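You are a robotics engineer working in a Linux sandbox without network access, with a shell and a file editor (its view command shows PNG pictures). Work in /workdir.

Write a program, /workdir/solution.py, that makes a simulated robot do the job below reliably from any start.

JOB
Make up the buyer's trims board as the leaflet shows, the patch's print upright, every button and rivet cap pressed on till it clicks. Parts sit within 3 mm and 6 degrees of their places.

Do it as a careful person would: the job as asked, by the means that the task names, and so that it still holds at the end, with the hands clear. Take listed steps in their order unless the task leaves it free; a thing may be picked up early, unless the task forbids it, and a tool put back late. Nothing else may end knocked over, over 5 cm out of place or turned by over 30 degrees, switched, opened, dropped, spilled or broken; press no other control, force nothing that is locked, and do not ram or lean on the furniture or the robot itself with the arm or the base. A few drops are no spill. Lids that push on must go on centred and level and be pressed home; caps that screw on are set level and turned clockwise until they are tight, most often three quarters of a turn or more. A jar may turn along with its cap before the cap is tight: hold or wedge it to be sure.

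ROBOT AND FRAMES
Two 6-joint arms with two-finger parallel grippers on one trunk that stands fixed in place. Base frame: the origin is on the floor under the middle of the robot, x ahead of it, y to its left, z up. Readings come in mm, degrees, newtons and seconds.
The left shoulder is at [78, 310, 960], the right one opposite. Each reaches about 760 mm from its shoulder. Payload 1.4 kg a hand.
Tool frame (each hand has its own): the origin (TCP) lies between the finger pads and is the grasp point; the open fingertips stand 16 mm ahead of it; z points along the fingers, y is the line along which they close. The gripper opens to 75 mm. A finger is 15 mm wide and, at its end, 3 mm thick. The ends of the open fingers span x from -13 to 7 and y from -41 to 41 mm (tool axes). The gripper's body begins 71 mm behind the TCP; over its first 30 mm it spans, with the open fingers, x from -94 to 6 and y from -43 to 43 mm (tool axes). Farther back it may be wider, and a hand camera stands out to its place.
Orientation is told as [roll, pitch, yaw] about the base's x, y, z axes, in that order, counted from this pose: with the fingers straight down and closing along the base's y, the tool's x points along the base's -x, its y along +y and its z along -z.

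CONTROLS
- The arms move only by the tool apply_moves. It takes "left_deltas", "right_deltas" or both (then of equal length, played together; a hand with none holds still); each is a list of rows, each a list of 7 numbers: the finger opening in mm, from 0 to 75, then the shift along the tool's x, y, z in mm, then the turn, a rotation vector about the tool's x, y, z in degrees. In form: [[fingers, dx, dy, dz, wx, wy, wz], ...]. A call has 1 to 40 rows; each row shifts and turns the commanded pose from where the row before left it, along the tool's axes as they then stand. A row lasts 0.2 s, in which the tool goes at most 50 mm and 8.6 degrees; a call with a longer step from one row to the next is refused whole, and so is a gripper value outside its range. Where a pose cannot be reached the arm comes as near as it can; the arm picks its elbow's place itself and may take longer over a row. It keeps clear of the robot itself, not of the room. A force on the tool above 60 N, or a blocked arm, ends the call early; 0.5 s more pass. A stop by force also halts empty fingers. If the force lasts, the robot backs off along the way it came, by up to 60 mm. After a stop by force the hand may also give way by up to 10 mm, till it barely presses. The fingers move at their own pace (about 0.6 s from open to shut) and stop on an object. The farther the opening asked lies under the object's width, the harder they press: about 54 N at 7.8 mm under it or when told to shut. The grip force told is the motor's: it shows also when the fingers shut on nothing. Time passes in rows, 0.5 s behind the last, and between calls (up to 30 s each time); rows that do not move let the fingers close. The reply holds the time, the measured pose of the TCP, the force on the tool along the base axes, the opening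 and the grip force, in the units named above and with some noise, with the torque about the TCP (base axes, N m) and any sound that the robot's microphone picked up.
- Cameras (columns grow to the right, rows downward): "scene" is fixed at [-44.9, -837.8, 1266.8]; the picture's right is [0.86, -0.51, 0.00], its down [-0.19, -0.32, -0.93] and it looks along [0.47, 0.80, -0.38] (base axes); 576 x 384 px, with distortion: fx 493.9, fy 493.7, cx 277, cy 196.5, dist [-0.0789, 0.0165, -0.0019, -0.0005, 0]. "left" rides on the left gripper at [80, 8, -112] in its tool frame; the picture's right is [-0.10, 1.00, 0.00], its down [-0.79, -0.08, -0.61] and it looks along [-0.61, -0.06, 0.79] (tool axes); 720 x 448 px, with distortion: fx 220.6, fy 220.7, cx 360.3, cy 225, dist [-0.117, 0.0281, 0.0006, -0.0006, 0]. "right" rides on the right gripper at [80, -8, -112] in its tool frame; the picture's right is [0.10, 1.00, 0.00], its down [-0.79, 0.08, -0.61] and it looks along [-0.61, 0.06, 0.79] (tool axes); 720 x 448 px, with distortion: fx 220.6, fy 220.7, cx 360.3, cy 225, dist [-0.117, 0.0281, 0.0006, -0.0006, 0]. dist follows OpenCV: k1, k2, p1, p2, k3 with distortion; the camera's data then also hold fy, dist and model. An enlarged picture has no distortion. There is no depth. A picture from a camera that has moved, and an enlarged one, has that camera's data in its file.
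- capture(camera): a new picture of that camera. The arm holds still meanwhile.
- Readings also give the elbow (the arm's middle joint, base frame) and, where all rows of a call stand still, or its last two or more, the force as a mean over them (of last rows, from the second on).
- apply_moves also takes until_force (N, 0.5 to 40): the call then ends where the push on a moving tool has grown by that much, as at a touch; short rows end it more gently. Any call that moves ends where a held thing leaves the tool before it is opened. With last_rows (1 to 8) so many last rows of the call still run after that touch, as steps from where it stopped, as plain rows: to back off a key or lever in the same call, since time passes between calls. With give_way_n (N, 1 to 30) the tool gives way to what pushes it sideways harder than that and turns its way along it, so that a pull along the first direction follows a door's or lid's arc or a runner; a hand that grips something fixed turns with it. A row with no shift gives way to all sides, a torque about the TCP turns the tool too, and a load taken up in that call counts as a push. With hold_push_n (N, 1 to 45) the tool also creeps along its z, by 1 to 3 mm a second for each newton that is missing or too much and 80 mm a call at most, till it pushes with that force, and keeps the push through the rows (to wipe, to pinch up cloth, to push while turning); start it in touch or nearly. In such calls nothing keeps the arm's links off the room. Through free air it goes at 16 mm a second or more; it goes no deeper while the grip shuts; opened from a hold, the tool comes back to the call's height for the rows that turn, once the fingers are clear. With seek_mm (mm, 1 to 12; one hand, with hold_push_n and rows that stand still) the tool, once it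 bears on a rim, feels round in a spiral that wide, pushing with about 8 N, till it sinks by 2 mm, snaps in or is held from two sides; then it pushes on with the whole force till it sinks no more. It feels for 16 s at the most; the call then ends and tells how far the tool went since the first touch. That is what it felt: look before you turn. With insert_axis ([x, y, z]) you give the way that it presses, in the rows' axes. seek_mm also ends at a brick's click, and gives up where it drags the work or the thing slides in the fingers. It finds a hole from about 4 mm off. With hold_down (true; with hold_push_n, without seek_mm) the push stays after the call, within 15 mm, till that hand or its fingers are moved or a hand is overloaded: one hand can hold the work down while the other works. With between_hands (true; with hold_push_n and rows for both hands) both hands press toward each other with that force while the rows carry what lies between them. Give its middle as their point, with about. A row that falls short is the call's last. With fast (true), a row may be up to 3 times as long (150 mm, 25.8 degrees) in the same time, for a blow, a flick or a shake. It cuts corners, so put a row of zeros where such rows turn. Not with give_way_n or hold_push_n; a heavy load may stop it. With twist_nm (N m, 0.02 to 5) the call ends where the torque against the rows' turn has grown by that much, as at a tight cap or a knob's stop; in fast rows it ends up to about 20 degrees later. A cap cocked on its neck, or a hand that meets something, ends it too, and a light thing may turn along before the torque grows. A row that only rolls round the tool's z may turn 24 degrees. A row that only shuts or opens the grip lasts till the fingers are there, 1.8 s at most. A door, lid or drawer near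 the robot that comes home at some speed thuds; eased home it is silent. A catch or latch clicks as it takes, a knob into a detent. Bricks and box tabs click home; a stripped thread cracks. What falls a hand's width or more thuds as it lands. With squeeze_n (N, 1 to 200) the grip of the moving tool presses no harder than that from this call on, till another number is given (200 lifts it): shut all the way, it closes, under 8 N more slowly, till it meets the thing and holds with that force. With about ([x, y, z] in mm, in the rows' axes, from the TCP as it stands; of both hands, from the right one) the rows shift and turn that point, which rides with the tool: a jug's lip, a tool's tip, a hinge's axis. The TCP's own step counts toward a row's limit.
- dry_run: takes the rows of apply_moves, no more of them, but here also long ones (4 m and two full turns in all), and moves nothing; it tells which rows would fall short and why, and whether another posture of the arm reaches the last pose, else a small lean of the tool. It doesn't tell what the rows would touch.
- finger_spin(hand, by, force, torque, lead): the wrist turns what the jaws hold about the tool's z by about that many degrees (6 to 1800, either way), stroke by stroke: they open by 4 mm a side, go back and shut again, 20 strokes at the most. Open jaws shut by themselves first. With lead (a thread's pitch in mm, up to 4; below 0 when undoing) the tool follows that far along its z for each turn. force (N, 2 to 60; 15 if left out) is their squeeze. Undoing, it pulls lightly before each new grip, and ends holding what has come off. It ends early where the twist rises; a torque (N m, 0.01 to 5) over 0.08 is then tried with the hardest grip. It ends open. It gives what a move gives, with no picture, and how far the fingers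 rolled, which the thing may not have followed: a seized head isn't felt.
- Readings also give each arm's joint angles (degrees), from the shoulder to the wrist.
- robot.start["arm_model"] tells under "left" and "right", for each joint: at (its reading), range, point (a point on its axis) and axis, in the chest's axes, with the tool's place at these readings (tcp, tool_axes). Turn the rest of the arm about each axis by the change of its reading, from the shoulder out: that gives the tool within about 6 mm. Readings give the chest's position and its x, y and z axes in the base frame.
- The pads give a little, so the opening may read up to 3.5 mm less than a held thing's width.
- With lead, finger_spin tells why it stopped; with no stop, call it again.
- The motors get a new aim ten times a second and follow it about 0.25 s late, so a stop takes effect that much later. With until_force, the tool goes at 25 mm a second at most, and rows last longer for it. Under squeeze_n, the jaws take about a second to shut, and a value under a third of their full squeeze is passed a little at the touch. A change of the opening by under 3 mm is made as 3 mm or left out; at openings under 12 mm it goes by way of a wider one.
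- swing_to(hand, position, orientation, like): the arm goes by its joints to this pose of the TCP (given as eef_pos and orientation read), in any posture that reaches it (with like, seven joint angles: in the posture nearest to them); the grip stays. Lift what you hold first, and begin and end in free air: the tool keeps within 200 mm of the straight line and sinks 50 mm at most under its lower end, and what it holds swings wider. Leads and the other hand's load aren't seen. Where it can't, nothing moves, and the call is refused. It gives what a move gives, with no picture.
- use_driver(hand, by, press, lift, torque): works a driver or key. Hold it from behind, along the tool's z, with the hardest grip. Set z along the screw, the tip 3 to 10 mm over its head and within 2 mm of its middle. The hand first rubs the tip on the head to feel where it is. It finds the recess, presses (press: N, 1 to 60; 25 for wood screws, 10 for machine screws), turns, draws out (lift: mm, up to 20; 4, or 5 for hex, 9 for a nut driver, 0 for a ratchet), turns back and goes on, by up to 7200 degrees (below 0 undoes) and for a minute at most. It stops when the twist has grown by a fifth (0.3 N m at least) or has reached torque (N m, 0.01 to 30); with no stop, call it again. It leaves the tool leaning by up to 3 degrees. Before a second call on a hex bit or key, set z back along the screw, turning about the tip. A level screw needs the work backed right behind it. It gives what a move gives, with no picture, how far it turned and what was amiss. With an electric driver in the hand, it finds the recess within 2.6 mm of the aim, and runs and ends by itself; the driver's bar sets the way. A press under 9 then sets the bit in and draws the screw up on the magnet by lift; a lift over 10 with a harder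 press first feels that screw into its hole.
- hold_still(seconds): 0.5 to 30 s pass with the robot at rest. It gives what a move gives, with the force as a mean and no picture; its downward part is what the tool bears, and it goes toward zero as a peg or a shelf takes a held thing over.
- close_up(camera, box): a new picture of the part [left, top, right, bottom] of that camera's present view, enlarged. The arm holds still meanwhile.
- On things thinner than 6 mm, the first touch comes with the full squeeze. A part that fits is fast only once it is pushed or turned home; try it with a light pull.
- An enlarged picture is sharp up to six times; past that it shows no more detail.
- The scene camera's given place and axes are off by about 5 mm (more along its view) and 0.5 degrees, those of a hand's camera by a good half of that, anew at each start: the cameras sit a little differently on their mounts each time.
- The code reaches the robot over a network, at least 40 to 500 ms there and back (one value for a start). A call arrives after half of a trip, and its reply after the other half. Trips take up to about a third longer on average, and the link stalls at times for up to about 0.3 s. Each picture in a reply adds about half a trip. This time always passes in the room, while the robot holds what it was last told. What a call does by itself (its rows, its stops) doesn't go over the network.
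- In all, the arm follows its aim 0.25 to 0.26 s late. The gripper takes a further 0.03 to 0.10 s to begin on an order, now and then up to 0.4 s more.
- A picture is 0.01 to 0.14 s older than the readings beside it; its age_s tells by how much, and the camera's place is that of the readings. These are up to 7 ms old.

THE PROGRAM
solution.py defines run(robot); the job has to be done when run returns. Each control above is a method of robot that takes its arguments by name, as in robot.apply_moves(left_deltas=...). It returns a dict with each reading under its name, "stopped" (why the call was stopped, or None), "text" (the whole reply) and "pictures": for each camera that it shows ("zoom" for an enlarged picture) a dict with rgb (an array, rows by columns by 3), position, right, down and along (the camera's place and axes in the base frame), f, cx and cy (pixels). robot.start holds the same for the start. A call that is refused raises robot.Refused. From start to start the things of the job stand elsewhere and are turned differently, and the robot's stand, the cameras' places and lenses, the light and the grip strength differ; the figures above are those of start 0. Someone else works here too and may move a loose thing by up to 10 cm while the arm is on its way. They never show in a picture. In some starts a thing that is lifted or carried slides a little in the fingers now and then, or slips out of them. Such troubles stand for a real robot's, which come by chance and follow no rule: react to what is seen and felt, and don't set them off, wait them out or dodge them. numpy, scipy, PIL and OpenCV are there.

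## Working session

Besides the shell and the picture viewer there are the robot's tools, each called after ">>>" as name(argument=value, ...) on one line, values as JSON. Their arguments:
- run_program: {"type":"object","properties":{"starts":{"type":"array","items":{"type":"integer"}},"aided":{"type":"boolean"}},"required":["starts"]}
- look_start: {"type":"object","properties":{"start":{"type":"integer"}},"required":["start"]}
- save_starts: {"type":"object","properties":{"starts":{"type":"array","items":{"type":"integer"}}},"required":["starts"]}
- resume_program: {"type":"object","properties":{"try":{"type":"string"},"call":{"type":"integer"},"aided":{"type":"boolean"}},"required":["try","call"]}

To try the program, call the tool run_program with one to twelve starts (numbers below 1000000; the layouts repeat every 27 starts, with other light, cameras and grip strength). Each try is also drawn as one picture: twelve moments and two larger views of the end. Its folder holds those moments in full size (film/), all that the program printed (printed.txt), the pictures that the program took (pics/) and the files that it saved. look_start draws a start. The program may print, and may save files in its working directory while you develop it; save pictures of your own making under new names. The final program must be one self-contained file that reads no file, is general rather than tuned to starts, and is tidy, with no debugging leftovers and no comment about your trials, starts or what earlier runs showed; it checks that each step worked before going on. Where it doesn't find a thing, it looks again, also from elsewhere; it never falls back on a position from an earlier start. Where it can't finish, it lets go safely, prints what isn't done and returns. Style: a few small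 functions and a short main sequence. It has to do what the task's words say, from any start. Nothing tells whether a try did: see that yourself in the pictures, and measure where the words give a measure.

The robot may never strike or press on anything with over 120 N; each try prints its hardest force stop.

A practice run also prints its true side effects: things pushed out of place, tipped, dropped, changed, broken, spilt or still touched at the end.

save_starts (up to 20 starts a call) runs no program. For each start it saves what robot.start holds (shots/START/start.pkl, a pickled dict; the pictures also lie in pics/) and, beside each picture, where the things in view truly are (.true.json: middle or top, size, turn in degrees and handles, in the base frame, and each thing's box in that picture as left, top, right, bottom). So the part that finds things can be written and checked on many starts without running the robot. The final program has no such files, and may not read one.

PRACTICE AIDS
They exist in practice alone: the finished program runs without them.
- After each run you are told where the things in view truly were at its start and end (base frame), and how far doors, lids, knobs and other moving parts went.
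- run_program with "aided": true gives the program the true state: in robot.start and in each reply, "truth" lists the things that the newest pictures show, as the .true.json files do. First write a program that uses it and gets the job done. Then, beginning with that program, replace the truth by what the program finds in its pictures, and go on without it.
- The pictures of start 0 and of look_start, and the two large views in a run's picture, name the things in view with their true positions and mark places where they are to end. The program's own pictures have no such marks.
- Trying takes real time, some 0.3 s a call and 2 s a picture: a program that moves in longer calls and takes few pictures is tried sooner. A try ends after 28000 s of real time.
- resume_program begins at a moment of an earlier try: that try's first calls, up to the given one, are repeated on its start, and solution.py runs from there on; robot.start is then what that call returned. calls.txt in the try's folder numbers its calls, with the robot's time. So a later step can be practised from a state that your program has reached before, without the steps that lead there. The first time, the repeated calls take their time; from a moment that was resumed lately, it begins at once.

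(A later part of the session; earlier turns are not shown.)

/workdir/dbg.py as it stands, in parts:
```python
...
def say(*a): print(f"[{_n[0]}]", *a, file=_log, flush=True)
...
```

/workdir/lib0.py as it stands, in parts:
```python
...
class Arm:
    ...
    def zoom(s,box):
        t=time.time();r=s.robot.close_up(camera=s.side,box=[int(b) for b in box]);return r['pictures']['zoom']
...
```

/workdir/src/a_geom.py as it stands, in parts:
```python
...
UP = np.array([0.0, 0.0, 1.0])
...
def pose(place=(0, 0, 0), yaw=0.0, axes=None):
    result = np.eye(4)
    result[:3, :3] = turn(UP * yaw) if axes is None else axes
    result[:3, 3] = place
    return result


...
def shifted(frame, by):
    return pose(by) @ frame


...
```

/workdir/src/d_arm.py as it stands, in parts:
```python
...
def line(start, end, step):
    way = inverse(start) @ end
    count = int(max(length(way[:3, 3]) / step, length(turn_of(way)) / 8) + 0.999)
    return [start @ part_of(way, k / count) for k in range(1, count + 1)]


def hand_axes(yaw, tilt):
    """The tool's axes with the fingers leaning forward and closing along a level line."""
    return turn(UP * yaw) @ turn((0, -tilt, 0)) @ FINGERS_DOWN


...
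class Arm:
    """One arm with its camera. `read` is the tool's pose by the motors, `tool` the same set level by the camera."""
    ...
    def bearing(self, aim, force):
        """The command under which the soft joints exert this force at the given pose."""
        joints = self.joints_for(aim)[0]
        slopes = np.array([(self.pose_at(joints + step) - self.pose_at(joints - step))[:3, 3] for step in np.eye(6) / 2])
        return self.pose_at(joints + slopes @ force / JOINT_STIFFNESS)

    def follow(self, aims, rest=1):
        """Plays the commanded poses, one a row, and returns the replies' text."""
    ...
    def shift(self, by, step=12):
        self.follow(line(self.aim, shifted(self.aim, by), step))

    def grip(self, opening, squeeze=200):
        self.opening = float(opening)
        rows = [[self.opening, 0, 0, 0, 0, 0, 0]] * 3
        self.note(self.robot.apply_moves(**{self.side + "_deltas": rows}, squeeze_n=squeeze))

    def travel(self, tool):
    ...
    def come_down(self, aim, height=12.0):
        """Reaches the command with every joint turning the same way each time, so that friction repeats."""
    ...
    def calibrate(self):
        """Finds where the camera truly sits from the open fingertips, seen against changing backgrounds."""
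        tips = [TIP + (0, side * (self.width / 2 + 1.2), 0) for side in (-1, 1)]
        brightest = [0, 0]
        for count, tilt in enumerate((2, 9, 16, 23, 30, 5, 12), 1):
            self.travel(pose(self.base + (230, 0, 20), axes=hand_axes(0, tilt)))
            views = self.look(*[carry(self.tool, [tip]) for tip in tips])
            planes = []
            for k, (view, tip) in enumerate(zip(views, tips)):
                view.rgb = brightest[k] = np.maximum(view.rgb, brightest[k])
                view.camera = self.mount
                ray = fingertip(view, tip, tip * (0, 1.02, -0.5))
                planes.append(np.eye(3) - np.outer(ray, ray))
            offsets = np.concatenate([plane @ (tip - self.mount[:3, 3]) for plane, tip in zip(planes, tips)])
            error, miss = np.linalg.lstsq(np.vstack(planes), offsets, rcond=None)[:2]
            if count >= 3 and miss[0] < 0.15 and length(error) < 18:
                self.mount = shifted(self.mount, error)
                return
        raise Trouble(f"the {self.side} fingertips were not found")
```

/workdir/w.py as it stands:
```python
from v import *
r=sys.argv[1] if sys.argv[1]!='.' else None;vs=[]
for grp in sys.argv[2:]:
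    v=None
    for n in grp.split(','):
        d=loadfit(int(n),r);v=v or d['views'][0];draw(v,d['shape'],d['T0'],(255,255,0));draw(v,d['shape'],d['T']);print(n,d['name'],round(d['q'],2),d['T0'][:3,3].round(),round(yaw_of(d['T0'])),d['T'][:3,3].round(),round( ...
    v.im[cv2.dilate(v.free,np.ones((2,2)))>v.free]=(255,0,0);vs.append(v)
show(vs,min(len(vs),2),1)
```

```bash
cd /workdir; cat $(ls -d runs/* | tail -1)/log.txt | tr -s ' ' | cut -c1-250
```

```text
[3] ===== fly
[6] miss [-4.91 3.98 -4.19 -5.22 3.96 -4.1 ]
[7] miss [ 0.23 -0.74 0.33 0.47 -0.72 0.32]
[8] down [-0.43 0.89 0.45]
[9] held q0.94 [ 2.81 -0.1 12.31] [ 2.86 4.22 89.99] 39.5
[12] held q0.96 [ 2.79 -0.05 12.18] [ 2.4 4.79 90.03] 39.5
[14] held q0.95 [ 2.83 -0.14 12.23] [ 3.05 4.24 90. ] 39.5
[14] miss [-1.74 4.55 -4.21 -1.73 4.56 -3.26]
[16] held q0.96 [ 2.83 -0.15 12.26] [ 3.14 4.05 90.03] 39.5
[16] miss [0.61 0.7 0.61 0.69 0.69 0.67]
[18] held q0.96 [ 2.83 -0.13 12.23] [ 2.97 4.23 90.01] 39.5
[18] miss [ 0.54 0.31 -0.31 0.35 0.34 -0.52]
[20] held q0.98 [ 2.83 -0.11 12.2 ] [ 2.93 4.29 90.01] 39.1
[20] lowered [ 0.07 0.29 8.07 -0.12 0.29 8.03] [-2.1 -0.7 4.4]
[22] held q0.96 [ 2.84 -0.11 12.22] [ 2.92 4.32 90.01] 39.1
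[24] held q0.95 [ 2.82 -0.1 12.21] [ 2.55 4.65 90.03] 39.5
[24] miss [-2.23 4.06 -3.8 -2.08 4.05 -3.14]
[26] held q0.91 [ 2.85 -0.14 11.96] [ 3.47 4.12 89.96] 39.5
[26] miss [-0.1 0.6 0.81 0.09 0.57 0.66]
[28] held q0.91 [ 2.84 -0.14 12.29] [ 3.22 4. 90.05] 39.5
[28] miss [ 0.1 1.05 0.28 -0.22 1.1 0.72]
[30] held q0.95 [ 2.83 -0.09 12.17] [ 2.65 4.56 90.05] 39.5
[30] miss [-0.59 -0.1 0.25 -0.81 -0.07 0.3 ]
[32] held q0.95 [ 2.83 -0.1 12.2 ] [ 2.69 4.42 90.05] 39.5
[32] lowered [-0.39 1.13 8.89 -0.58 1.13 8.92] [-1.2 -0.2 2.3]
[34] held q0.97 [ 2.83 -0.1 12.19] [ 2.75 4.36 90.05] 39.5
[36] held q0.96 [ 2.82 -0.11 12.23] [ 2.71 4.33 90.06] 39.1
[36] miss [-2.05 5.28 -1.49 -2.16 5.3 -0.79]
[38] held q0.95 [ 2.82 -0.1 12.27] [ 2.64 4.36 90.06] 39.1
[38] miss [-1.08 0.39 -0.74 -1.14 0.4 -0.72]
[40] held q0.92 [ 2.82 -0.11 12.26] [ 2.71 4.29 90.07] 39.1
[40] miss [-0.55 0.51 -0.37 -0.86 0.56 -0.44]
[42] held q0.93 [ 2.82 -0.1 12.26] [ 2.88 4.15 90.06] 39.1
[42] miss [-1. 0.79 -0.06 -0.48 0.72 0.21]
[44] held q0.96 [ 2.83 -0.11 12.25] [ 2.88 4.17 90.08] 39.1
[44] miss [-1.66 -0.01 0.27 -1.94 0.03 0.09]
[46] held q0.97 [ 2.82 -0.12 12.26] [ 2.87 4.18 90.09] 39.1
[46] miss [ 0.57 1.33 -0.27 0.62 1.33 -0.21]
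[48] held q0.95 [ 2.82 -0.12 12.25] [ 2.98 4.06 90.09] 39.1
[48] miss [0.17 0.66 0.72 0.47 0.62 0.56]
[50] held q0.96 [ 2.83 -0.13 12.23] [ 2.98 4.23 90.1 ] 39.1
[50] lowered [-0.94 0.44 8.78 -1.59 0.44 8.87] [-1.8 0.7 3.4]
[52] held q0.97 [ 2.83 -0.12 12.23] [ 2.94 4.26 90.1 ] 39.1
[54] held q0.97 [ 2.83 -0.08 12.17] [ 2.97 4.29 90.1 ] 39.1
[54] miss [-4.78 8.1 -2.07 -5.31 8.19 -1.19]
[56] held q0.94 [ 2.83 -0.12 12.27] [ 3.03 4.11 90.1 ] 39.1
[56] miss [-0.06 -0.06 0.32 0.51 -0.14 0.4 ]
[58] held q0.96 [ 2.83 -0.13 12.27] [ 2.98 4.07 90.11] 39.1
[58] lowered [-1.04 0.73 8.59 -0.65 0.73 9.03] [-3.1 1. 3.5]
[60] held q0.96 [ 2.83 -0.13 12.27] [ 3.02 4. 90.12] 39.1
[62] held q0.98 [ 2.82 -0.08 12.2 ] [ 2.98 4.08 90.11] 39.1
[62] miss [-5.29 8.63 -1.98 -5.69 8.69 -1.39]
[64] held q0.94 [ 2.82 -0.13 12.25] [ 2.96 4.02 90.14] 39.1
[64] miss [0.13 0.5 0.17 0.38 0.47 0.25]
[66] held q0.97 [ 2.82 -0.13 12.25] [ 2.8 4.11 90.14] 39.1
[66] lowered [-0.77 0.31 8.22 -0.3 0.31 7.75] [ 0.5 -1.8 4.6]
[66] TROUBLE the fly does not go over its pins
[66] ===== zip
[69] miss [-4.89 4.85 -3.76 -4.98 4.85 -3.62]
[70] miss [0.42 0.11 0.01 0.38 0.11 0.08]
[71] down [-0.27 0.19 -0.36]
[72] held q0.97 [ 2.32 -0.16 13.71] [ 3.74 3.9 90.18] 27.7
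[75] held q0.95 [ 2.24 -0.18 13.97] [ 3.56 3.87 90.2 ] 27.7
[77] held q0.95 [ 2.28 -0.18 13.75] [ 3.78 3.87 90.18] 27.7
[77] miss [-0.87 5.88 -3.42 -1.47 5.97 -2.56]
[79] held q0.95 [ 2.29 -0.18 13.69] [ 3.82 3.88 90.19] 27.7
[79] miss [ 0.61 -0.71 0.37 0.85 -0.74 0.46]
[81] held q0.95 [ 2.29 -0.18 13.7 ] [ 3.85 3.82 90.19] 27.7
[81] miss [0.68 0.11 0.35 0.58 0.13 0.19]
[83] held q0.95 [ 2.3 -0.18 13.66] [ 3.85 3.87 90.2 ] 27.7
[83] lowered [ 0.7 -0.11 6.23 0.73 -0.11 6.43] [-0.4 -0.5 3.9]
[85] END [ 0.81 -0.09 -1.18] [ 0.42 0.16 -0.01]
[85] ===== patch
[88] miss [-4.27 4.27 -3.99 -4.28 4.22 -3.55]
[89] miss [-0.17 -0.06 -0.21 -0.17 -0.09 -0.19]
[90] down [-0.13 -0.03 -0.4 ]
[91] held q0.94 [ 4.23 -0. 12.2 ] [ -8.74 0.49 -179.48] 49.4
[94] held q0.99 [ 4.14 -0.03 12.15] [ -8.58 0.2 -179.56] 49.4
[96] held q0.97 [ 4.16 -0.02 12.28] [ -8.8 0.71 -179.44] 49.4
[96] miss [-0.43 4.66 -1.96 -0.48 4.26 -1.85]
[98] held q0.95 [ 4.24 -0.02 12.13] [ -8.98 0.56 -179.48] 49.4
[98] miss [ 0.44 0.28 -0.16 0.45 0.33 -0.21]
[100] held q0.96 [ 4.27 -0.01 12.08] [ -9. 0.49 -179.49] 49.4
[100] lowered [0.33 0.08 7.45 0.33 0.1 7.5 ] [-1.5 0.5 4.3]
[102] END [ 0.45 -0.04 -0.4 ] [-0.18 -0.37 0.01]
[102] ===== pocket
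[105] miss [-4.32 4.18 -3.84 -4.67 4.17 -3.49]
[106] miss [ 0.27 -0.35 0.44 0.28 -0.35 0.58]
[107] down [ 0.62 1.45 -0.07]
[107] TROUBLE the pocket is not in the fingers
[107] ===== rivet cap
[111] miss [-4.16 4.27 -2.63 -4.23 4.25 -2.59]
[112] miss [-0.41 0.1 -0.28 -0.39 0.1 -0.28]
[113] down [-0.44 0.6 -1.42]
[114] held q1.00 [ 2.02 0.18 14.73] [-0.02 10.01 0.07] 10.6
[117] held q0.97 [ 1.99 0.16 14.87] [-0.02 10.01 0.07] 10.6
[119] held q1.00 [ 2.22 0.18 14.55] [-0.02 10.01 0.07] 10.6
[119] miss [-7.4 2.67 -4.14]
[121] held q0.92 [ 2.74 0.05 13.66] [-0.02 10.01 0.07] 10.6
[121] miss [ 0.35 1.91 -0.26]
[123] held q0.95 [ 2.65 0.09 13.82] [-0.02 10.01 0.07] 10.6
[123] miss [ 0.64 -0.84 -0.16]
[125] held q0.97 [ 2.67 0.07 13.77] [-0.02 10.01 0.07] 10.6
[125] miss [-0.58 -0.29 -0.14]
[127] held q0.95 [ 2.64 0.08 13.84] [-0.02 10.01 0.07] 10.6
[127] lowered [-0.04 0.78 8.03 -0.04 0.78 8.03] [-0.1 -0.6 5.2]
[129] held q0.92 [ 2.69 0.09 13.77] [-0.02 10.01 0.07] 10.6
[131] held q1.00 [ 2.42 0.15 14.24] [-0.02 10.01 0.07] 10.6
[131] miss [-3.75 -2.05 -2.82]
[133] held q0.87 [ 2.74 0.08 13.66] [-0.02 10.01 0.07] 10.6
[133] miss [ 0.17 -0.72 -0.32]
[135] held q1.00 [ 2.61 0.12 13.91] [-0.02 10.01 0.07] 10.6
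[135] miss [-1.57 0.89 -0.35]
[137] held q0.92 [ 2.7 0.08 13.75] [-0.02 10.01 0.07] 10.6
[137] miss [ 0.77 -0.89 -0.18]
[139] held q0.86 [ 2.78 0.07 13.63] [-0.02 10.01 0.07] 10.6
[139] miss [ 0.25 -1.08 -0.25]
[141] held q0.97 [ 2.73 0.08 13.69] [-0.02 10.01 0.07] 10.6
[141] miss [-0.44 0.16 -0.1 ]
[143] held q0.97 [ 2.66 0.1 13.8 ] [-0.02 10.01 0.07] 10.6
[143] lowered [ 0.33 -0.67 7.93 0.33 -0.67 7.93] [-0.1 -0.9 5.2]
[145] held q1.00 [ 2.67 0.09 13.8 ] [-0.02 10.01 0.07] 10.6
[147] held q0.97 [ 2.46 0.14 14.19] [-0.02 10.01 0.07] 10.6
[147] miss [-4.14 -3.31 -2.82]
[149] held q0.97 [ 2.63 0.08 13.87] [-0.02 10.01 0.07] 10.6
[149] miss [ 0.52 -0.52 -0.06]
[151] held q0.92 [ 2.74 0.07 13.67] [-0.02 10.01 0.07] 10.6
[151] lowered [-0.15 0.02 8.01 -0.15 0.02 8.01] [ 1.3 -0.2 3.6]
[153] held q0.92 [ 2.72 0.06 13.71] [-0.02 10.01 0.07] 10.6
[155] held q1.00 [ 2.52 0.15 14.08] [-0.02 10.01 0.07] 10.6
[155] miss [-3.76 -4.32 -2.64]
[157] held q0.95 [ 2.74 0.06 13.69] [-0.02 10.01 0.07] 10.6
[157] miss [ 0.87 0.49 -0.08]
[159] held q0.95 [ 2.75 0.04 13.64] [-0.02 10.01 0.07] 10.6
[159] miss [-0.16 0.11 -0.15]
[161] held q1.00 [ 2.69 0.1 13.77] [-0.02 10.01 0.07] 10.6
[161] lowered [-0.74 0.27 7.85 -0.74 0.27 7.85] [-0.4 -0.6 3.8]
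[163] held q1.00 [ 2.8 0.08 13.6 ] [-0.02 10.01 0.07] 10.6
[165] held q0.97 [ 2.55 0.15 14.03] [-0.02 10.01 0.07] 10.6
[165] miss [-2.53 -4.58 -1.87]
[167] held q0.97 [ 2.82 0.06 13.55] [-0.02 10.01 0.07] 10.6
[167] miss [-0.16 0.39 -0.22]
[169] held q0.95 [ 2.47 0.08 14.13] [-0.02 10.01 0.07] 10.6
[169] lowered [-1.23 0.9 7.45 -1.23 0.9 7.45] [0.8 0.6 4.8]
[169] TROUBLE the rivet cap does not go over its pins
[169] ===== gold button
[173] miss [-5.01 2.96 -0.46 -5.16 2.9 -0.4 ]
[174] miss [-0.61 0.17 -0.06 -0.68 0.14 -0.04]
[175] down [-0.78 -0.73 0.52]
[176] held q1.00 [ 3.01 0.13 19.1 ] [ 0.03 15. 0.06] 17.5
[179] held q0.98 [ 2.88 0.16 19.36] [ 0.03 15. 0.06] 17.5
[181] held q1.00 [ 2.9 0.1 19.34] [ 0.03 15. 0.06] 17.5
[181] miss [-5.77 2.39 -4.27]
[183] held q1.00 [ 2.98 0.16 19.24] [ 0.03 15. 0.06] 17.5
[183] miss [-0.63 0.89 -0.64]
[185] held q0.98 [ 3.05 0.14 19.1 ] [ 0.03 15. 0.06] 17.5
[185] miss [ 1.23 -1.12 0.14]
[187] held q0.98 [ 3.12 0.1 18.98] [ 0.03 15. 0.06] 17.5
[187] miss [ 0.45 0.19 -0.12]
[189] held q0.94 [ 3.17 0.1 18.89] [ 0.03 15. 0.06] 17.5
[189] lowered [0.88 0.21 1.09 0.88 0.21 1.09] [-0.8 -0.8 1.2]
[191] held q0.90 [ 3.28 0.11 18.75] [ 0.03 15. 0.06] 17.5
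[191] press 4 [ 0.5 -0.6 6.9] [-0.24 -0.76 0.97]
[193] held q0.92 [ 3.22 0.1 18.82] [ 0.03 15. 0.06] 17.5
[193] press 8 [-0.4 -0.9 8.8] [-0.26 -0.83 0.89]
[195] held q0.94 [ 3.24 0.1 18.8 ] [ 0.03 15. 0.06] 17.5
[195] press 12 [ 1.6 1.6 13.8] [-0.23 -0.8 0.83]
[197] held q0.88 [ 3.25 0.11 18.78] [ 0.03 15. 0.06] 17.5
[197] press 16 [-2.3 -2.6 17.8] [-0.21 -0.81 0.78]
[199] held q0.94 [ 3.27 0.1 18.75] [ 0.03 15. 0.06] 17.5
[199] press 22 [ 0.8 -0.6 22.8] [-0.24 -0.79 0.73]
[201] held q0.94 [ 3.33 0.1 18.66] [ 0.03 15. 0.06] 17.5
[201] press 28 [ 1.6 2. 28.7] [-0.21 -0.71 0.78]
[203] held q0.94 [ 3.25 0.12 18.78] [ 0.03 15. 0.06] 17.5
[203] press 35 [ 0.5 0.6 33.4] [-0.24 -0.8 0.65]
[205] TROUBLE the trims board is not where it was expected
```

```bash
cd /workdir
tail -32 runs/021_start19/calls.txt | tr '\n' ';'; python3 w.py . 107 85 143 205; ls runs/021_start19/pics | wc -l; du -sh runs/021_start19
```

```text
369 529.1 s apply_moves;370 529.3 s close_up;371 529.6 s close_up;372 532.5 s apply_moves;373 532.7 s close_up;374 533.0 s close_up;375 535.9 s apply_moves;376 536.1 s close_up;377 536.6 s close_up;378 539.5 s apply_moves;379 539.7 s close_up;380 540.1 s close_up;381 542.9 s apply_moves;382 543.1 s close_up;383 543.5 s close_up;384 546.9 s apply_moves;385 547.2 s close_up;386 547.5 s close_up;387 551.0 s apply_moves;388 551.2 s close_up;389 551.6 s close_up;390 555.2 s apply_moves;391 555.4 s close_up;392 555.8 s close_up;393 564.0 s apply_moves;394 565.9 s apply_moves;395 567.8 s apply_moves;396 569.5 s apply_moves;397 569.7 s close_up;398 571.4 s apply_moves;399 573.3 s apply_moves;400 575.2 s apply_moves;107 pocket 1.0 [441. 315. 757.] -87 [441. 315. 757.] -87 0.0
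85 zip 0.98 [383. 122. 754.] 172 [382. 122. 752.] 172 0.5
143 rivet cap 0.97 [371.  70. 771.] 50 [371.  70. 771.] 50 0.3
205 trims board 0.42 [334. 150. 746.] 172 [333. 156. 747.] 171 3.0
450
133M	runs/021_start19
```

View /tmp/a.png

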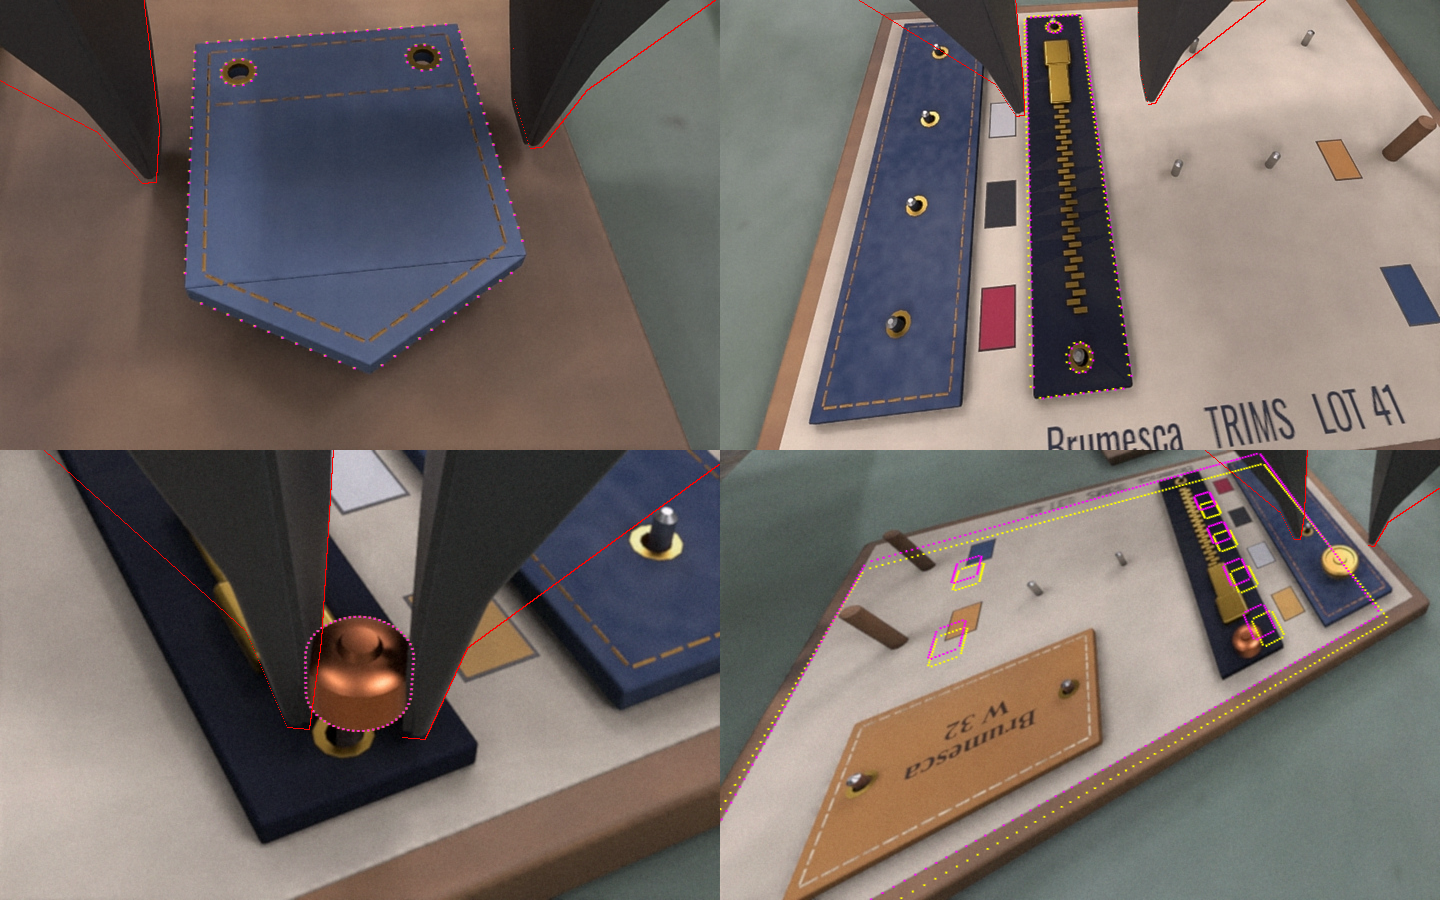

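```bash
cd /workdir && cat > solution.py <<'E'
def run(robot):
    w = 0.0
    for f in (30, 38, 45):
        r = robot.apply_moves(right_deltas=[[w,0,0,0,0,0,0]]*15, hold_push_n=f)
        print([x for x in r['text'].split('\n') if not x.startswith('left') and not any(k in x for k in ('elbow','torque','allow','grip'))], list(r.keys()) if f==30 else '')
        robot.close_up(camera='right', box=[300,130,420,205])
E
python3 - <<'E'
import cv2
im=cv2.imread('/workdir/runs/021_start19/film.png');print(im.shape)
E
grep -n "" runs/021_start19/calls.txt | sed -n '208,222p' | tr '\n' ';'
```

```text
(1000, 1280, 3)
208:208 278.3 s close_up;209:209 283.5 s apply_moves;210:210 283.7 s close_up;211:211 284.1 s close_up;212:212 285.5 s apply_moves;213:213 287.1 s apply_moves;214:214 289.0 s apply_moves;215:215 290.7 s apply_moves;216:216 290.9 s close_up;217:217 291.3 s close_up;218:218 292.9 s apply_moves;219:219 294.3 s swing_to;220:220 295.2 s apply_moves;221:221 295.4 s close_up;222:222 297.5 s apply_moves;
```

>>> resume_program(try="021_start19", call=390)

```text
start 19: the program ran to its end; ended at 567 s after 6 calls; force stops 0; side effects: trims fly is still touched; trims pocket is still touched; trims button gold is still touched; picture: runs/022_start19/film.png
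truly, at the start (base frame, mm): trims board middle [346.0, 136.0, 764.0], turned 170.0 degrees; button fly sample middle [474.0, 463.0, 764.0], turned -90.0 degrees; zip sample middle [474.0, 398.0, 766.0], turned -90.0 degrees; waistband patch middle [527.0, 314.0, 764.0], turned -90.0 degrees; pocket sample middle [432.0, 313.0, 763.0], turned -90.0 degrees; sample spool middle [519.0, -180.0, 772.0], turned -127.0 degrees; sample spool middle [429.0, -300.0, 772.0], turned -127.0 degrees; fly button middle [371.0, -194.0, 767.0], turned -127.0 degrees; fly button middle [430.0, -114.0, 767.0], turned -127.0 degrees; fly button middle [341.0, -234.0, 767.0], turned -127.0 degrees; fly button middle [400.0, -154.0, 767.0], turned -127.0 degrees; rivet cap middle [474.0, -147.0, 766.0], turned -127.0 degrees; rivet cap middle [445.0, -187.0, 766.0], turned -127.0 degrees; rivet cap middle [415.0, -227.0, 766.0], turned -127.0 degrees; rivet cap middle [385.0, -267.0, 766.0], turned -127.0 degrees; rivet cap middle [489.0, -220.0, 766.0], turned -127.0 degrees
truly, at the end (base frame, mm): trims board middle [347.0, 136.0, 764.0], turned 170.0 degrees; button fly sample middle [437.0, 113.0, 759.0], turned 170.0 degrees; zip sample middle [384.0, 124.0, 761.0], turned 169.0 degrees; waistband patch middle [282.0, 92.0, 759.0], turned 170.0 degrees; pocket sample middle [243.0, 446.0, 999.0], turned -63.0 degrees; sample spool middle [517.0, -180.0, 772.0], turned -127.0 degrees; sample spool middle [427.0, -300.0, 772.0], turned -127.0 degrees; fly button middle [428.0, 60.0, 767.0], turned -103.0 degrees; fly button middle [429.0, -114.0, 767.0], turned -127.0 degrees; fly button middle [339.0, -234.0, 767.0], turned -127.0 degrees; fly button middle [399.0,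 -154.0, 767.0], turned -127.0 degrees; rivet cap middle [473.0, -147.0, 766.0], turned -127.0 degrees; rivet cap middle [443.0, -187.0, 766.0], turned -127.0 degrees; rivet cap middle [372.0, 57.0, 766.0], turned -81.0 degrees; rivet cap middle [383.0, -267.0, 766.0], turned -127.0 degrees; rivet cap middle [487.0, -220.0, 766.0], turned -127.0 degrees
['time_s: 558.9', 'right_eef_pos: [417.2, 68.5, 770.3]', 'right_orientation: [0.3, -15.4, 45.7]', 'right_contact_force: [2.8, 2.0, 31.5]', 'right_mean force: [2.17, 2.29, 32.49]', 'right_joint angles: [45.8, 61.0, 0.0, 59.9, 43.6, 89.7, 0.1]', 'chest position: [-0.5, 0.1, 960.1]', 'chest axes: [[1.0, 0.0, 0.0004], [0.0, 1.0, 0.0], [-0.0004, 0.0, 1.0]]'] ['stopped', 'text', 'time_s', 'left_eef_pos', 'left_orientation', 'left_contact_force', 'left_mean force', 'left_ft_torque', 'left_grip_width', 'left_grip_force', 'left_joint angles', 'left_elbow', 'right_eef_pos', 'right_orientation', 'right_contact_force', 'right_mean force', 'right_ft_torque', 'right_grip_width', 'right_grip_force', 'right_joint angles', 'right_elbow', "right joints allow a turn about the tool's z of", 'chest position', 'chest axes', 'pictures']
['time_s: 562.9', 'right_eef_pos: [418.3, 69.7, 768.8]', 'right_orientation: [0.3, -15.2, 45.7]', 'right_contact_force: [-2.5, -2.9, 38.0]', 'right_mean force: [-1.65, -2.01, 36.33]', 'right_joint angles: [45.8, 61.7, 0.0, 58.8, 44.2, 89.7, 0.1]', 'chest position: [-0.6, 0.0, 960.1]', 'chest axes: [[1.0, 0.0, 0.0005], [0.0, 1.0, 0.0001], [-0.0005, -0.0001, 1.0]]'] 
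['time_s: 566.9', 'right_eef_pos: [418.1, 70.5, 767.0]', 'right_orientation: [0.3, -14.8, 45.7]', 'right_contact_force: [-5.0, -5.4, 46.6]', 'right_mean force: [-5.16, -5.83, 44.06]', 'right_joint angles: [45.9, 62.6, 0.0, 57.4, 45.2, 89.7, 0.2]', 'chest position: [-0.6, -0.2, 960.0]', 'chest axes: [[1.0, 0.0, 0.0007], [0.0, 1.0, 0.0001], [-0.0007, -0.0001, 1.0]]']
```

View /workdir/runs/021_start19/film.png

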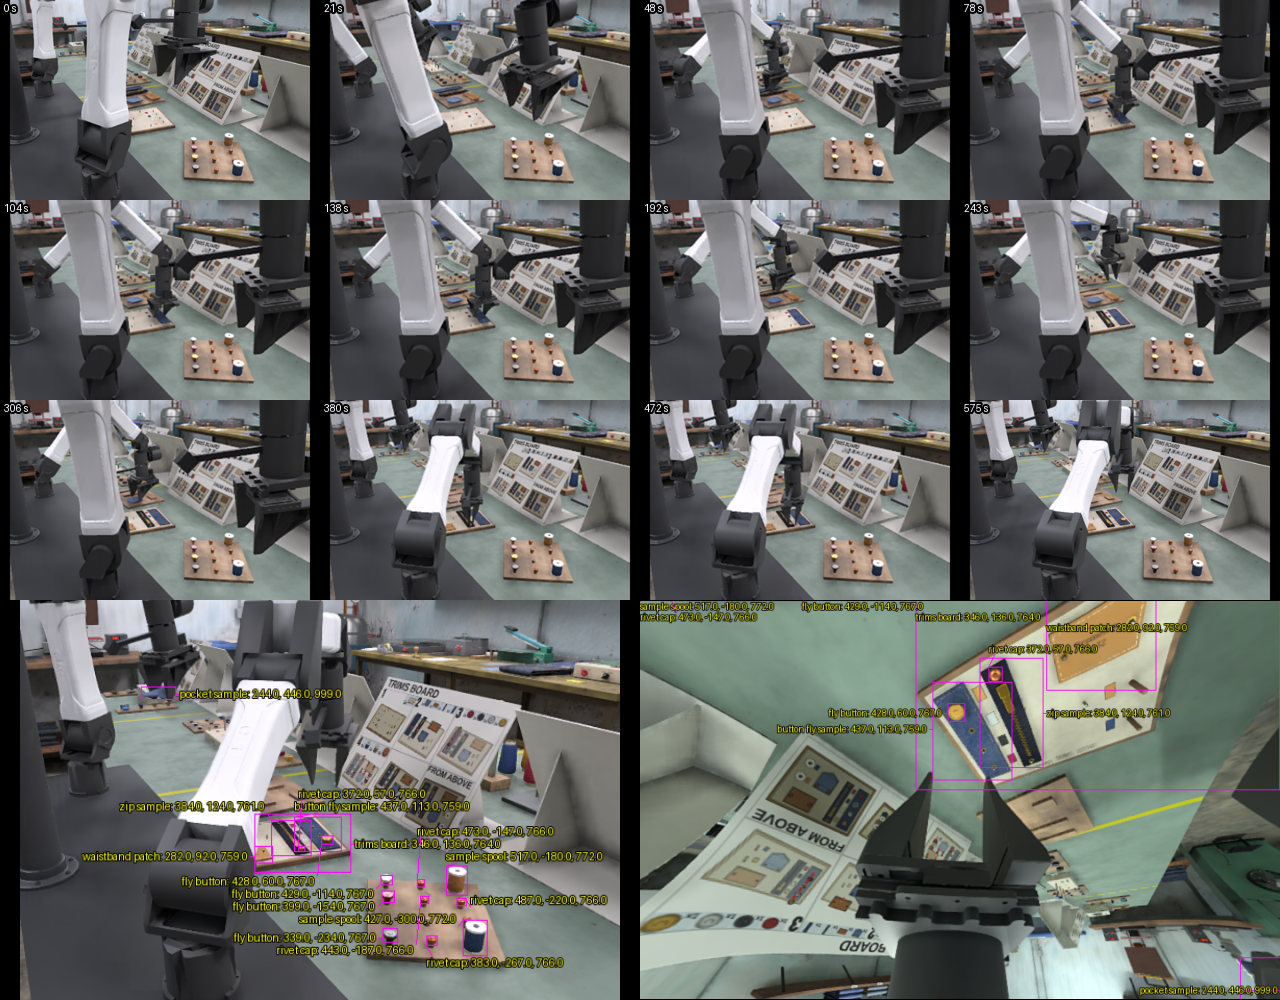

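```bash
cd /workdir && cat > solution.py <<'E'
import numpy as np
def run(robot):
    def go(w, rows, **k):
        r = robot.apply_moves(right_deltas=[[w]+list(x)+[0,0,0] for x in rows], **k)
        print(r['right_eef_pos'], r['right_orientation'][1], r['right_contact_force'], r['right_grip_width'], [x for x in r['text'].split('\n') if not x.startswith(('left','right','chest','time'))])
    t = np.radians(15); up = np.array([-np.sin(t), 0, -np.cos(t)]); Z=[0,0,0]
    robot.close_up(camera='right', box=[300,150,420,225])
    for i in range(5):
        go(0, [(up*2).tolist()]*2+[Z]*2)
        robot.close_up(camera='right', box=[280,130,440,230])
E
```

```text
(no output)
```

>>> resume_program(try="021_start19", call=393)

```text
start 19: the program ran to its end; ended at 573 s after 11 calls; force stops 0; side effects: trims pocket is still touched; trims button gold is still touched; picture: runs/023_start19/film.png
truly, at the start (base frame, mm): trims board middle [346.0, 136.0, 764.0], turned 170.0 degrees; button fly sample middle [474.0, 463.0, 764.0], turned -90.0 degrees; zip sample middle [474.0, 398.0, 766.0], turned -90.0 degrees; waistband patch middle [527.0, 314.0, 764.0], turned -90.0 degrees; pocket sample middle [432.0, 313.0, 763.0], turned -90.0 degrees; sample spool middle [519.0, -180.0, 772.0], turned -127.0 degrees; sample spool middle [429.0, -300.0, 772.0], turned -127.0 degrees; fly button middle [371.0, -194.0, 767.0], turned -127.0 degrees; fly button middle [430.0, -114.0, 767.0], turned -127.0 degrees; fly button middle [341.0, -234.0, 767.0], turned -127.0 degrees; fly button middle [400.0, -154.0, 767.0], turned -127.0 degrees; rivet cap middle [474.0, -147.0, 766.0], turned -127.0 degrees; rivet cap middle [445.0, -187.0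, 766.0], turned -127.0 degrees; rivet cap middle [415.0, -227.0, 766.0], turned -127.0 degrees; rivet cap middle [385.0, -267.0, 766.0], turned -127.0 degrees; rivet cap middle [489.0, -220.0, 766.0], turned -127.0 degrees
truly, at the end (base frame, mm): trims board middle [346.0, 136.0, 764.0], turned 170.0 degrees; button fly sample middle [437.0, 113.0, 759.0], turned 169.0 degrees; zip sample middle [384.0, 124.0, 761.0], turned 169.0 degrees; waistband patch middle [282.0, 92.0, 759.0], turned 169.0 degrees; pocket sample middle [244.0, 446.0, 999.0], turned -63.0 degrees; sample spool middle [517.0, -180.0, 772.0], turned -127.0 degrees; sample spool middle [427.0, -300.0, 772.0], turned -127.0 degrees; fly button middle [423.0, 57.0, 771.0], turned -103.0 degrees; fly button middle [429.0, -114.0, 767.0], turned -127.0 degrees; fly button middle [339.0, -234.0, 767.0], turned -127.0 degrees; fly button middle [399.0, -154.0, 767.0], turned -127.0 degrees; rivet cap middle [473.0, -147.0, 766.0], turned -127.0 degrees; rivet cap middle [443.0, -187.0, 766.0], turned -127.0 degrees; rivet cap middle [372.0, 57.0, 766.0], turned -81.0 degrees; rivet cap middle [383.0, -267.0, 766.0], turned -127.0 degrees; rivet cap middle [487.0, -220.0, 766.0], turned -127.0 degrees
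[425.3, 72.2, 785.0] -17.6 [-3.9, -5.3, -0.1] 17.5 []
[425.4, 72.1, 785.5] -17.5 [-2.4, -3.3, 0.1] 17.5 []
[425.5, 72.1, 785.7] -17.5 [-0.8, -1.3, -1.5] 17.5 []
[424.4, 71.5, 788.1] -17.2 [-1.1, -3.2, -0.2] 17.5 []
[421.5, 69.3, 788.7] -16.3 [-0.6, -2.1, -0.3] 17.5 []
```

```bash
cd /workdir && cat > main2.py <<'E'

def run(robot):
    a = Arm(robot, 'right'); a.grip(30); a.aim = a.read; P = a.read.copy()
    a.shift(UP * 35); a.grip(0)
    T = pose((424.5, 71.5, 783 + 8), axes=hand_axes(45.7, 15))
    a.travel(shifted(T, UP * 25)); a.come_down(shifted(T, -UP * 3), 20); aim = a.aim
    for f in (4, 8, 12, 16, 20, 25, 30, 35, 40, 45, 50, 55):
        t = a.follow(line(a.aim, a.bearing(aim, -UP * f), 4), 3); say(f, a.read[:3, 3], a.force)
        if f in (4, 30, 55) or 'click' in t: robot.close_up(camera='right', box=[280,130,440,230])
        if 'click' in t: break
E
cat src/[a-e]_*.py dbg.py main2.py > solution.py
```

```text
(no output)
```

>>> resume_program(try="021_start19", call=393)

```text
start 19: the program crashed; ended at 564 s after 0 calls; force stops 0; side effects: trims fly is still touched; trims pocket is still touched; trims button gold is still touched; picture: runs/024_start19/film.png
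truly, at the start (base frame, mm): trims board middle [346.0, 136.0, 764.0], turned 170.0 degrees; button fly sample middle [474.0, 463.0, 764.0], turned -90.0 degrees; zip sample middle [474.0, 398.0, 766.0], turned -90.0 degrees; waistband patch middle [527.0, 314.0, 764.0], turned -90.0 degrees; pocket sample middle [432.0, 313.0, 763.0], turned -90.0 degrees; sample spool middle [519.0, -180.0, 772.0], turned -127.0 degrees; sample spool middle [429.0, -300.0, 772.0], turned -127.0 degrees; fly button middle [371.0, -194.0, 767.0], turned -127.0 degrees; fly button middle [430.0, -114.0, 767.0], turned -127.0 degrees; fly button middle [341.0, -234.0, 767.0], turned -127.0 degrees; fly button middle [400.0, -154.0, 767.0], turned -127.0 degrees; rivet cap middle [474.0, -147.0, 766.0], turned -127.0 degrees; rivet cap middle [445.0, -187.0, 766.0], turned -127.0 degrees; rivet cap middle [415.0, -227.0, 766.0], turned -127.0 degrees; rivet cap middle [385.0, -267.0, 766.0], turned -127.0 degrees; rivet cap middle [489.0, -220.0, 766.0], turned -127.0 degrees
truly, at the end (base frame, mm): trims board middle [346.0, 136.0, 764.0], turned 170.0 degrees; button fly sample middle [437.0, 113.0, 759.0], turned 170.0 degrees; zip sample middle [384.0, 124.0, 761.0], turned 169.0 degrees; waistband patch middle [282.0, 92.0, 759.0], turned 170.0 degrees; pocket sample middle [244.0, 446.0, 999.0], turned -63.0 degrees; sample spool middle [517.0, -180.0, 772.0], turned -127.0 degrees; sample spool middle [427.0, -300.0, 772.0], turned -127.0 degrees; fly button middle [428.0, 60.0, 768.0], turned -103.0 degrees; fly button middle [429.0, -114.0, 767.0], turned -127.0 degrees; fly button middle [339.0, -234.0, 767.0], turned -127.0 degrees; fly button middle [399.0,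 -154.0, 767.0], turned -127.0 degrees; rivet cap middle [473.0, -147.0, 766.0], turned -127.0 degrees; rivet cap middle [443.0, -187.0, 766.0], turned -127.0 degrees; rivet cap middle [372.0, 57.0, 766.0], turned -81.0 degrees; rivet cap middle [383.0, -267.0, 766.0], turned -127.0 degrees; rivet cap middle [487.0, -220.0, 766.0], turned -127.0 degrees
Traceback (most recent call last):
  File "solution.py", line 706, in run
    a = Arm(robot, 'right'); a.grip(30); a.aim = a.read; P = a.read.copy()
  File "solution.py", line 404, in __init__
    self.lens = robot.start["pictures"][side]
                ~~~~~~~~~~~~~~~~~~~~~~~^^^^^^
KeyError: 'right'
```

```bash
cd /workdir; d=$(ls -d runs/* | tail -1); cat $d/log.txt | tr -s ' ' | cut -c1-450; ls $d/pics
```

```text
ls: cannot access 'runs/024_start19/pics': No such file or directory
```

```bash
cd /workdir && sed -i "s/    a = Arm(robot, 'right'); a.grip(30)/    robot.start['pictures'] = robot.capture(camera='right')['pictures']; a = Arm(robot, 'right'); a.grip(30)/" main2.py && cat src/[a-e]_*.py dbg.py main2.py > solution.py
```

```text
(no output)
```

>>> resume_program(try="021_start19", call=393)

```text
start 19: the program crashed; ended at 606 s after 21 calls; force stops 0; side effects: trims pocket is still touched; trims button gold is still touched; picture: runs/025_start19/film.png
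truly, at the start (base frame, mm): trims board middle [346.0, 136.0, 764.0], turned 170.0 degrees; button fly sample middle [474.0, 463.0, 764.0], turned -90.0 degrees; zip sample middle [474.0, 398.0, 766.0], turned -90.0 degrees; waistband patch middle [527.0, 314.0, 764.0], turned -90.0 degrees; pocket sample middle [432.0, 313.0, 763.0], turned -90.0 degrees; sample spool middle [519.0, -180.0, 772.0], turned -127.0 degrees; sample spool middle [429.0, -300.0, 772.0], turned -127.0 degrees; fly button middle [371.0, -194.0, 767.0], turned -127.0 degrees; fly button middle [430.0, -114.0, 767.0], turned -127.0 degrees; fly button middle [341.0, -234.0, 767.0], turned -127.0 degrees; fly button middle [400.0, -154.0, 767.0], turned -127.0 degrees; rivet cap middle [474.0, -147.0, 766.0], turned -127.0 degrees; rivet cap middle [445.0, -187.0, 766.0], turned -127.0 degrees; rivet cap middle [415.0, -227.0, 766.0], turned -127.0 degrees; rivet cap middle [385.0, -267.0, 766.0], turned -127.0 degrees; rivet cap middle [489.0, -220.0, 766.0], turned -127.0 degrees
truly, at the end (base frame, mm): trims board middle [346.0, 136.0, 764.0], turned 169.0 degrees; button fly sample middle [437.0, 113.0, 759.0], turned 169.0 degrees; zip sample middle [384.0, 124.0, 761.0], turned 169.0 degrees; waistband patch middle [282.0, 92.0, 759.0], turned 169.0 degrees; pocket sample middle [244.0, 446.0, 999.0], turned -63.0 degrees; sample spool middle [517.0, -180.0, 772.0], turned -127.0 degrees; sample spool middle [427.0, -300.0, 772.0], turned -127.0 degrees; fly button middle [428.0, 60.0, 766.0], turned -123.0 degrees; fly button middle [429.0, -114.0, 767.0], turned -127.0 degrees; fly button middle [339.0, -234.0, 767.0], turned -127.0 degrees; fly button middle [399.0,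 -154.0, 767.0], turned -127.0 degrees; rivet cap middle [473.0, -147.0, 766.0], turned -127.0 degrees; rivet cap middle [443.0, -187.0, 766.0], turned -127.0 degrees; rivet cap middle [372.0, 56.0, 766.0], turned -81.0 degrees; rivet cap middle [383.0, -267.0, 766.0], turned -127.0 degrees; rivet cap middle [487.0, -220.0, 766.0], turned -127.0 degrees
Traceback (most recent call last):
  File "solution.py", line 711, in run
    t = a.follow(line(a.aim, a.bearing(aim, -UP * f), 4), 3); say(f, a.read[:3, 3], a.force)
  File "solution.py", line 461, in follow
    raise Trouble(f"the {self.side} arm was stopped: {reply['stopped']}")
<run_path>.Trouble: the right arm was stopped: stopped in row 9 (right hand): the arm was blocked (hand on something outside); the commanded pose is now the measured one
```

```bash
cd /workdir; d=$(ls -d runs/* | tail -1); cat $d/log.txt | tr -s ' ' | cut -c1-450; ls $d/pics
```

```text
[0] TEXT 578.4 heard: snap
[0] 4 [428.1 71. 794.3] [-2.2 -1.7 5.5]
[0] 8 [427.5 71.1 793.4] [ 3. 2.7 10.4]
[0] 12 [427. 71.2 792.4] [ 0.5 0.5 12.7]
[0] 16 [427.1 70.2 791.4] [ 1.1 0. 15.8]
[0] 20 [426.2 70.5 790.1] [ 1.3 1.8 21.6]
[0] 25 [424. 69.6 788. ] [-1.2 -1.6 23.8]
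[0] 30 [422.2 67.9 781.9] [-1. -0.5 27.2]
[0] 35 [421.4 67. 780.7] [-2.2 -2.6 32.3]
[0] 40 [420.7 67.4 779.7] [ 3.2 3. 37.4]
[0] 45 [420.1 66.9 778.6] [ 3.1 3.4 41.7]
[0] 50 [419.3 67. 777.3] [-1.4 -1.1 46.3]
[0] TEXT 605.6 stops so far: 1 | stopped in row 9 (right hand): the arm was blocked (hand on something outside); the commanded pose is now the measured one
440_right.json
440_right.png
448_zoom.json
448_zoom.png
456_zoom.json
456_zoom.png
```

```bash
cd /workdir
sed -i 's/self.width \/ 2 + 1.2/self.width \/ 2 + 2.15/' src/d_arm.py
cat > solution.py <<'E'
def run(robot):
    r = robot.capture(camera='left'); print(robot.start['left_grip_width'], robot.start['left_grip_force'])
    robot.close_up(camera='left', box=[260,120,460,245])
E
sed -n '226,240p' runs/021_start19/calls.txt | tr '\n' ';'
```

```text
226 306.0 s apply_moves;227 306.2 s close_up;228 311.6 s apply_moves;229 311.8 s close_up;230 315.2 s apply_moves;231 317.1 s apply_moves;232 319.0 s apply_moves;233 320.6 s apply_moves;234 322.4 s apply_moves;235 324.4 s apply_moves;236 325.7 s swing_to;237 326.6 s apply_moves;238 328.0 s swing_to;239 329.1 s apply_moves;240 329.3 s close_up;
```

>>> resume_program(try="021_start19", call=393)

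```text
start 19: the program ran to its end; ended at 565 s after 2 calls; force stops 0; side effects: trims fly is still touched; trims pocket is still touched; trims button gold is still touched; picture: runs/026_start19/film.png
truly, at the start (base frame, mm): trims board middle [346.0, 136.0, 764.0], turned 170.0 degrees; button fly sample middle [474.0, 463.0, 764.0], turned -90.0 degrees; zip sample middle [474.0, 398.0, 766.0], turned -90.0 degrees; waistband patch middle [527.0, 314.0, 764.0], turned -90.0 degrees; pocket sample middle [432.0, 313.0, 763.0], turned -90.0 degrees; sample spool middle [519.0, -180.0, 772.0], turned -127.0 degrees; sample spool middle [429.0, -300.0, 772.0], turned -127.0 degrees; fly button middle [371.0, -194.0, 767.0], turned -127.0 degrees; fly button middle [430.0, -114.0, 767.0], turned -127.0 degrees; fly button middle [341.0, -234.0, 767.0], turned -127.0 degrees; fly button middle [400.0, -154.0, 767.0], turned -127.0 degrees; rivet cap middle [474.0, -147.0, 766.0], turned -127.0 degrees; rivet cap middle [445.0, -187.0, 766.0], turned -127.0 degrees; rivet cap middle [415.0, -227.0, 766.0], turned -127.0 degrees; rivet cap middle [385.0, -267.0, 766.0], turned -127.0 degrees; rivet cap middle [489.0, -220.0, 766.0], turned -127.0 degrees
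truly, at the end (base frame, mm): trims board middle [346.0, 136.0, 764.0], turned 170.0 degrees; button fly sample middle [437.0, 113.0, 759.0], turned 170.0 degrees; zip sample middle [384.0, 124.0, 761.0], turned 169.0 degrees; waistband patch middle [282.0, 92.0, 759.0], turned 170.0 degrees; pocket sample middle [244.0, 446.0, 999.0], turned -63.0 degrees; sample spool middle [517.0, -180.0, 772.0], turned -127.0 degrees; sample spool middle [427.0, -300.0, 772.0], turned -127.0 degrees; fly button middle [428.0, 60.0, 768.0], turned -103.0 degrees; fly button middle [429.0, -114.0, 767.0], turned -127.0 degrees; fly button middle [339.0, -234.0, 767.0], turned -127.0 degrees; fly button middle [399.0, -154.0, 767.0], turned -127.0 degrees; rivet cap middle [473.0, -147.0, 766.0], turned -127.0 degrees; rivet cap middle [443.0, -187.0, 766.0], turned -127.0 degrees; rivet cap middle [372.0, 57.0, 766.0], turned -81.0 degrees; rivet cap middle [383.0, -267.0, 766.0], turned -127.0 degrees; rivet cap middle [487.0, -220.0, 766.0], turned -127.0 degrees
44.1 0.2
```

```bash
cd /workdir && d=$(ls -d runs/* | tail -1); python3 -c "
import cv2,glob
cv2.imwrite('/tmp/a.png',cv2.imread(glob.glob('$d/pics/*zoom.png')[0])[::-1,::-1])"
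```

```text
(no output)
```

View /tmp/a.png

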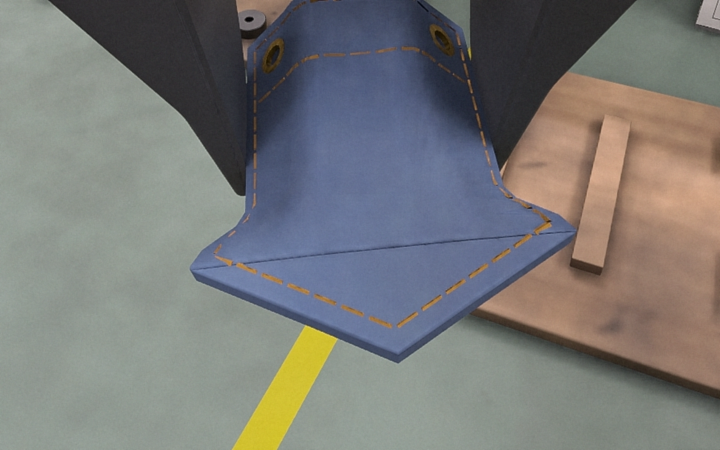

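```bash
cd /workdir && cat > solution.py <<'E'
def run(robot):
    def g(w, s, pic=False):
        r = robot.apply_moves(left_deltas=[[w,0,0,0,0,0,0]]*4, squeeze_n=s); print((w, s), r['left_grip_width'], r['left_grip_force'], end='; ')
        if pic: robot.close_up(camera='left', box=[260,120,460,245])
    g(58,200); g(55,200,1); g(60,200); g(54,200,1); g(60,200); g(53,200); g(50,200,1); g(47,200); g(64,200,1)
    for s in (2,4,6,10,15):
        g(0,s,s in (4,10)); g(64,200)
E
```

```text
(no output)
```

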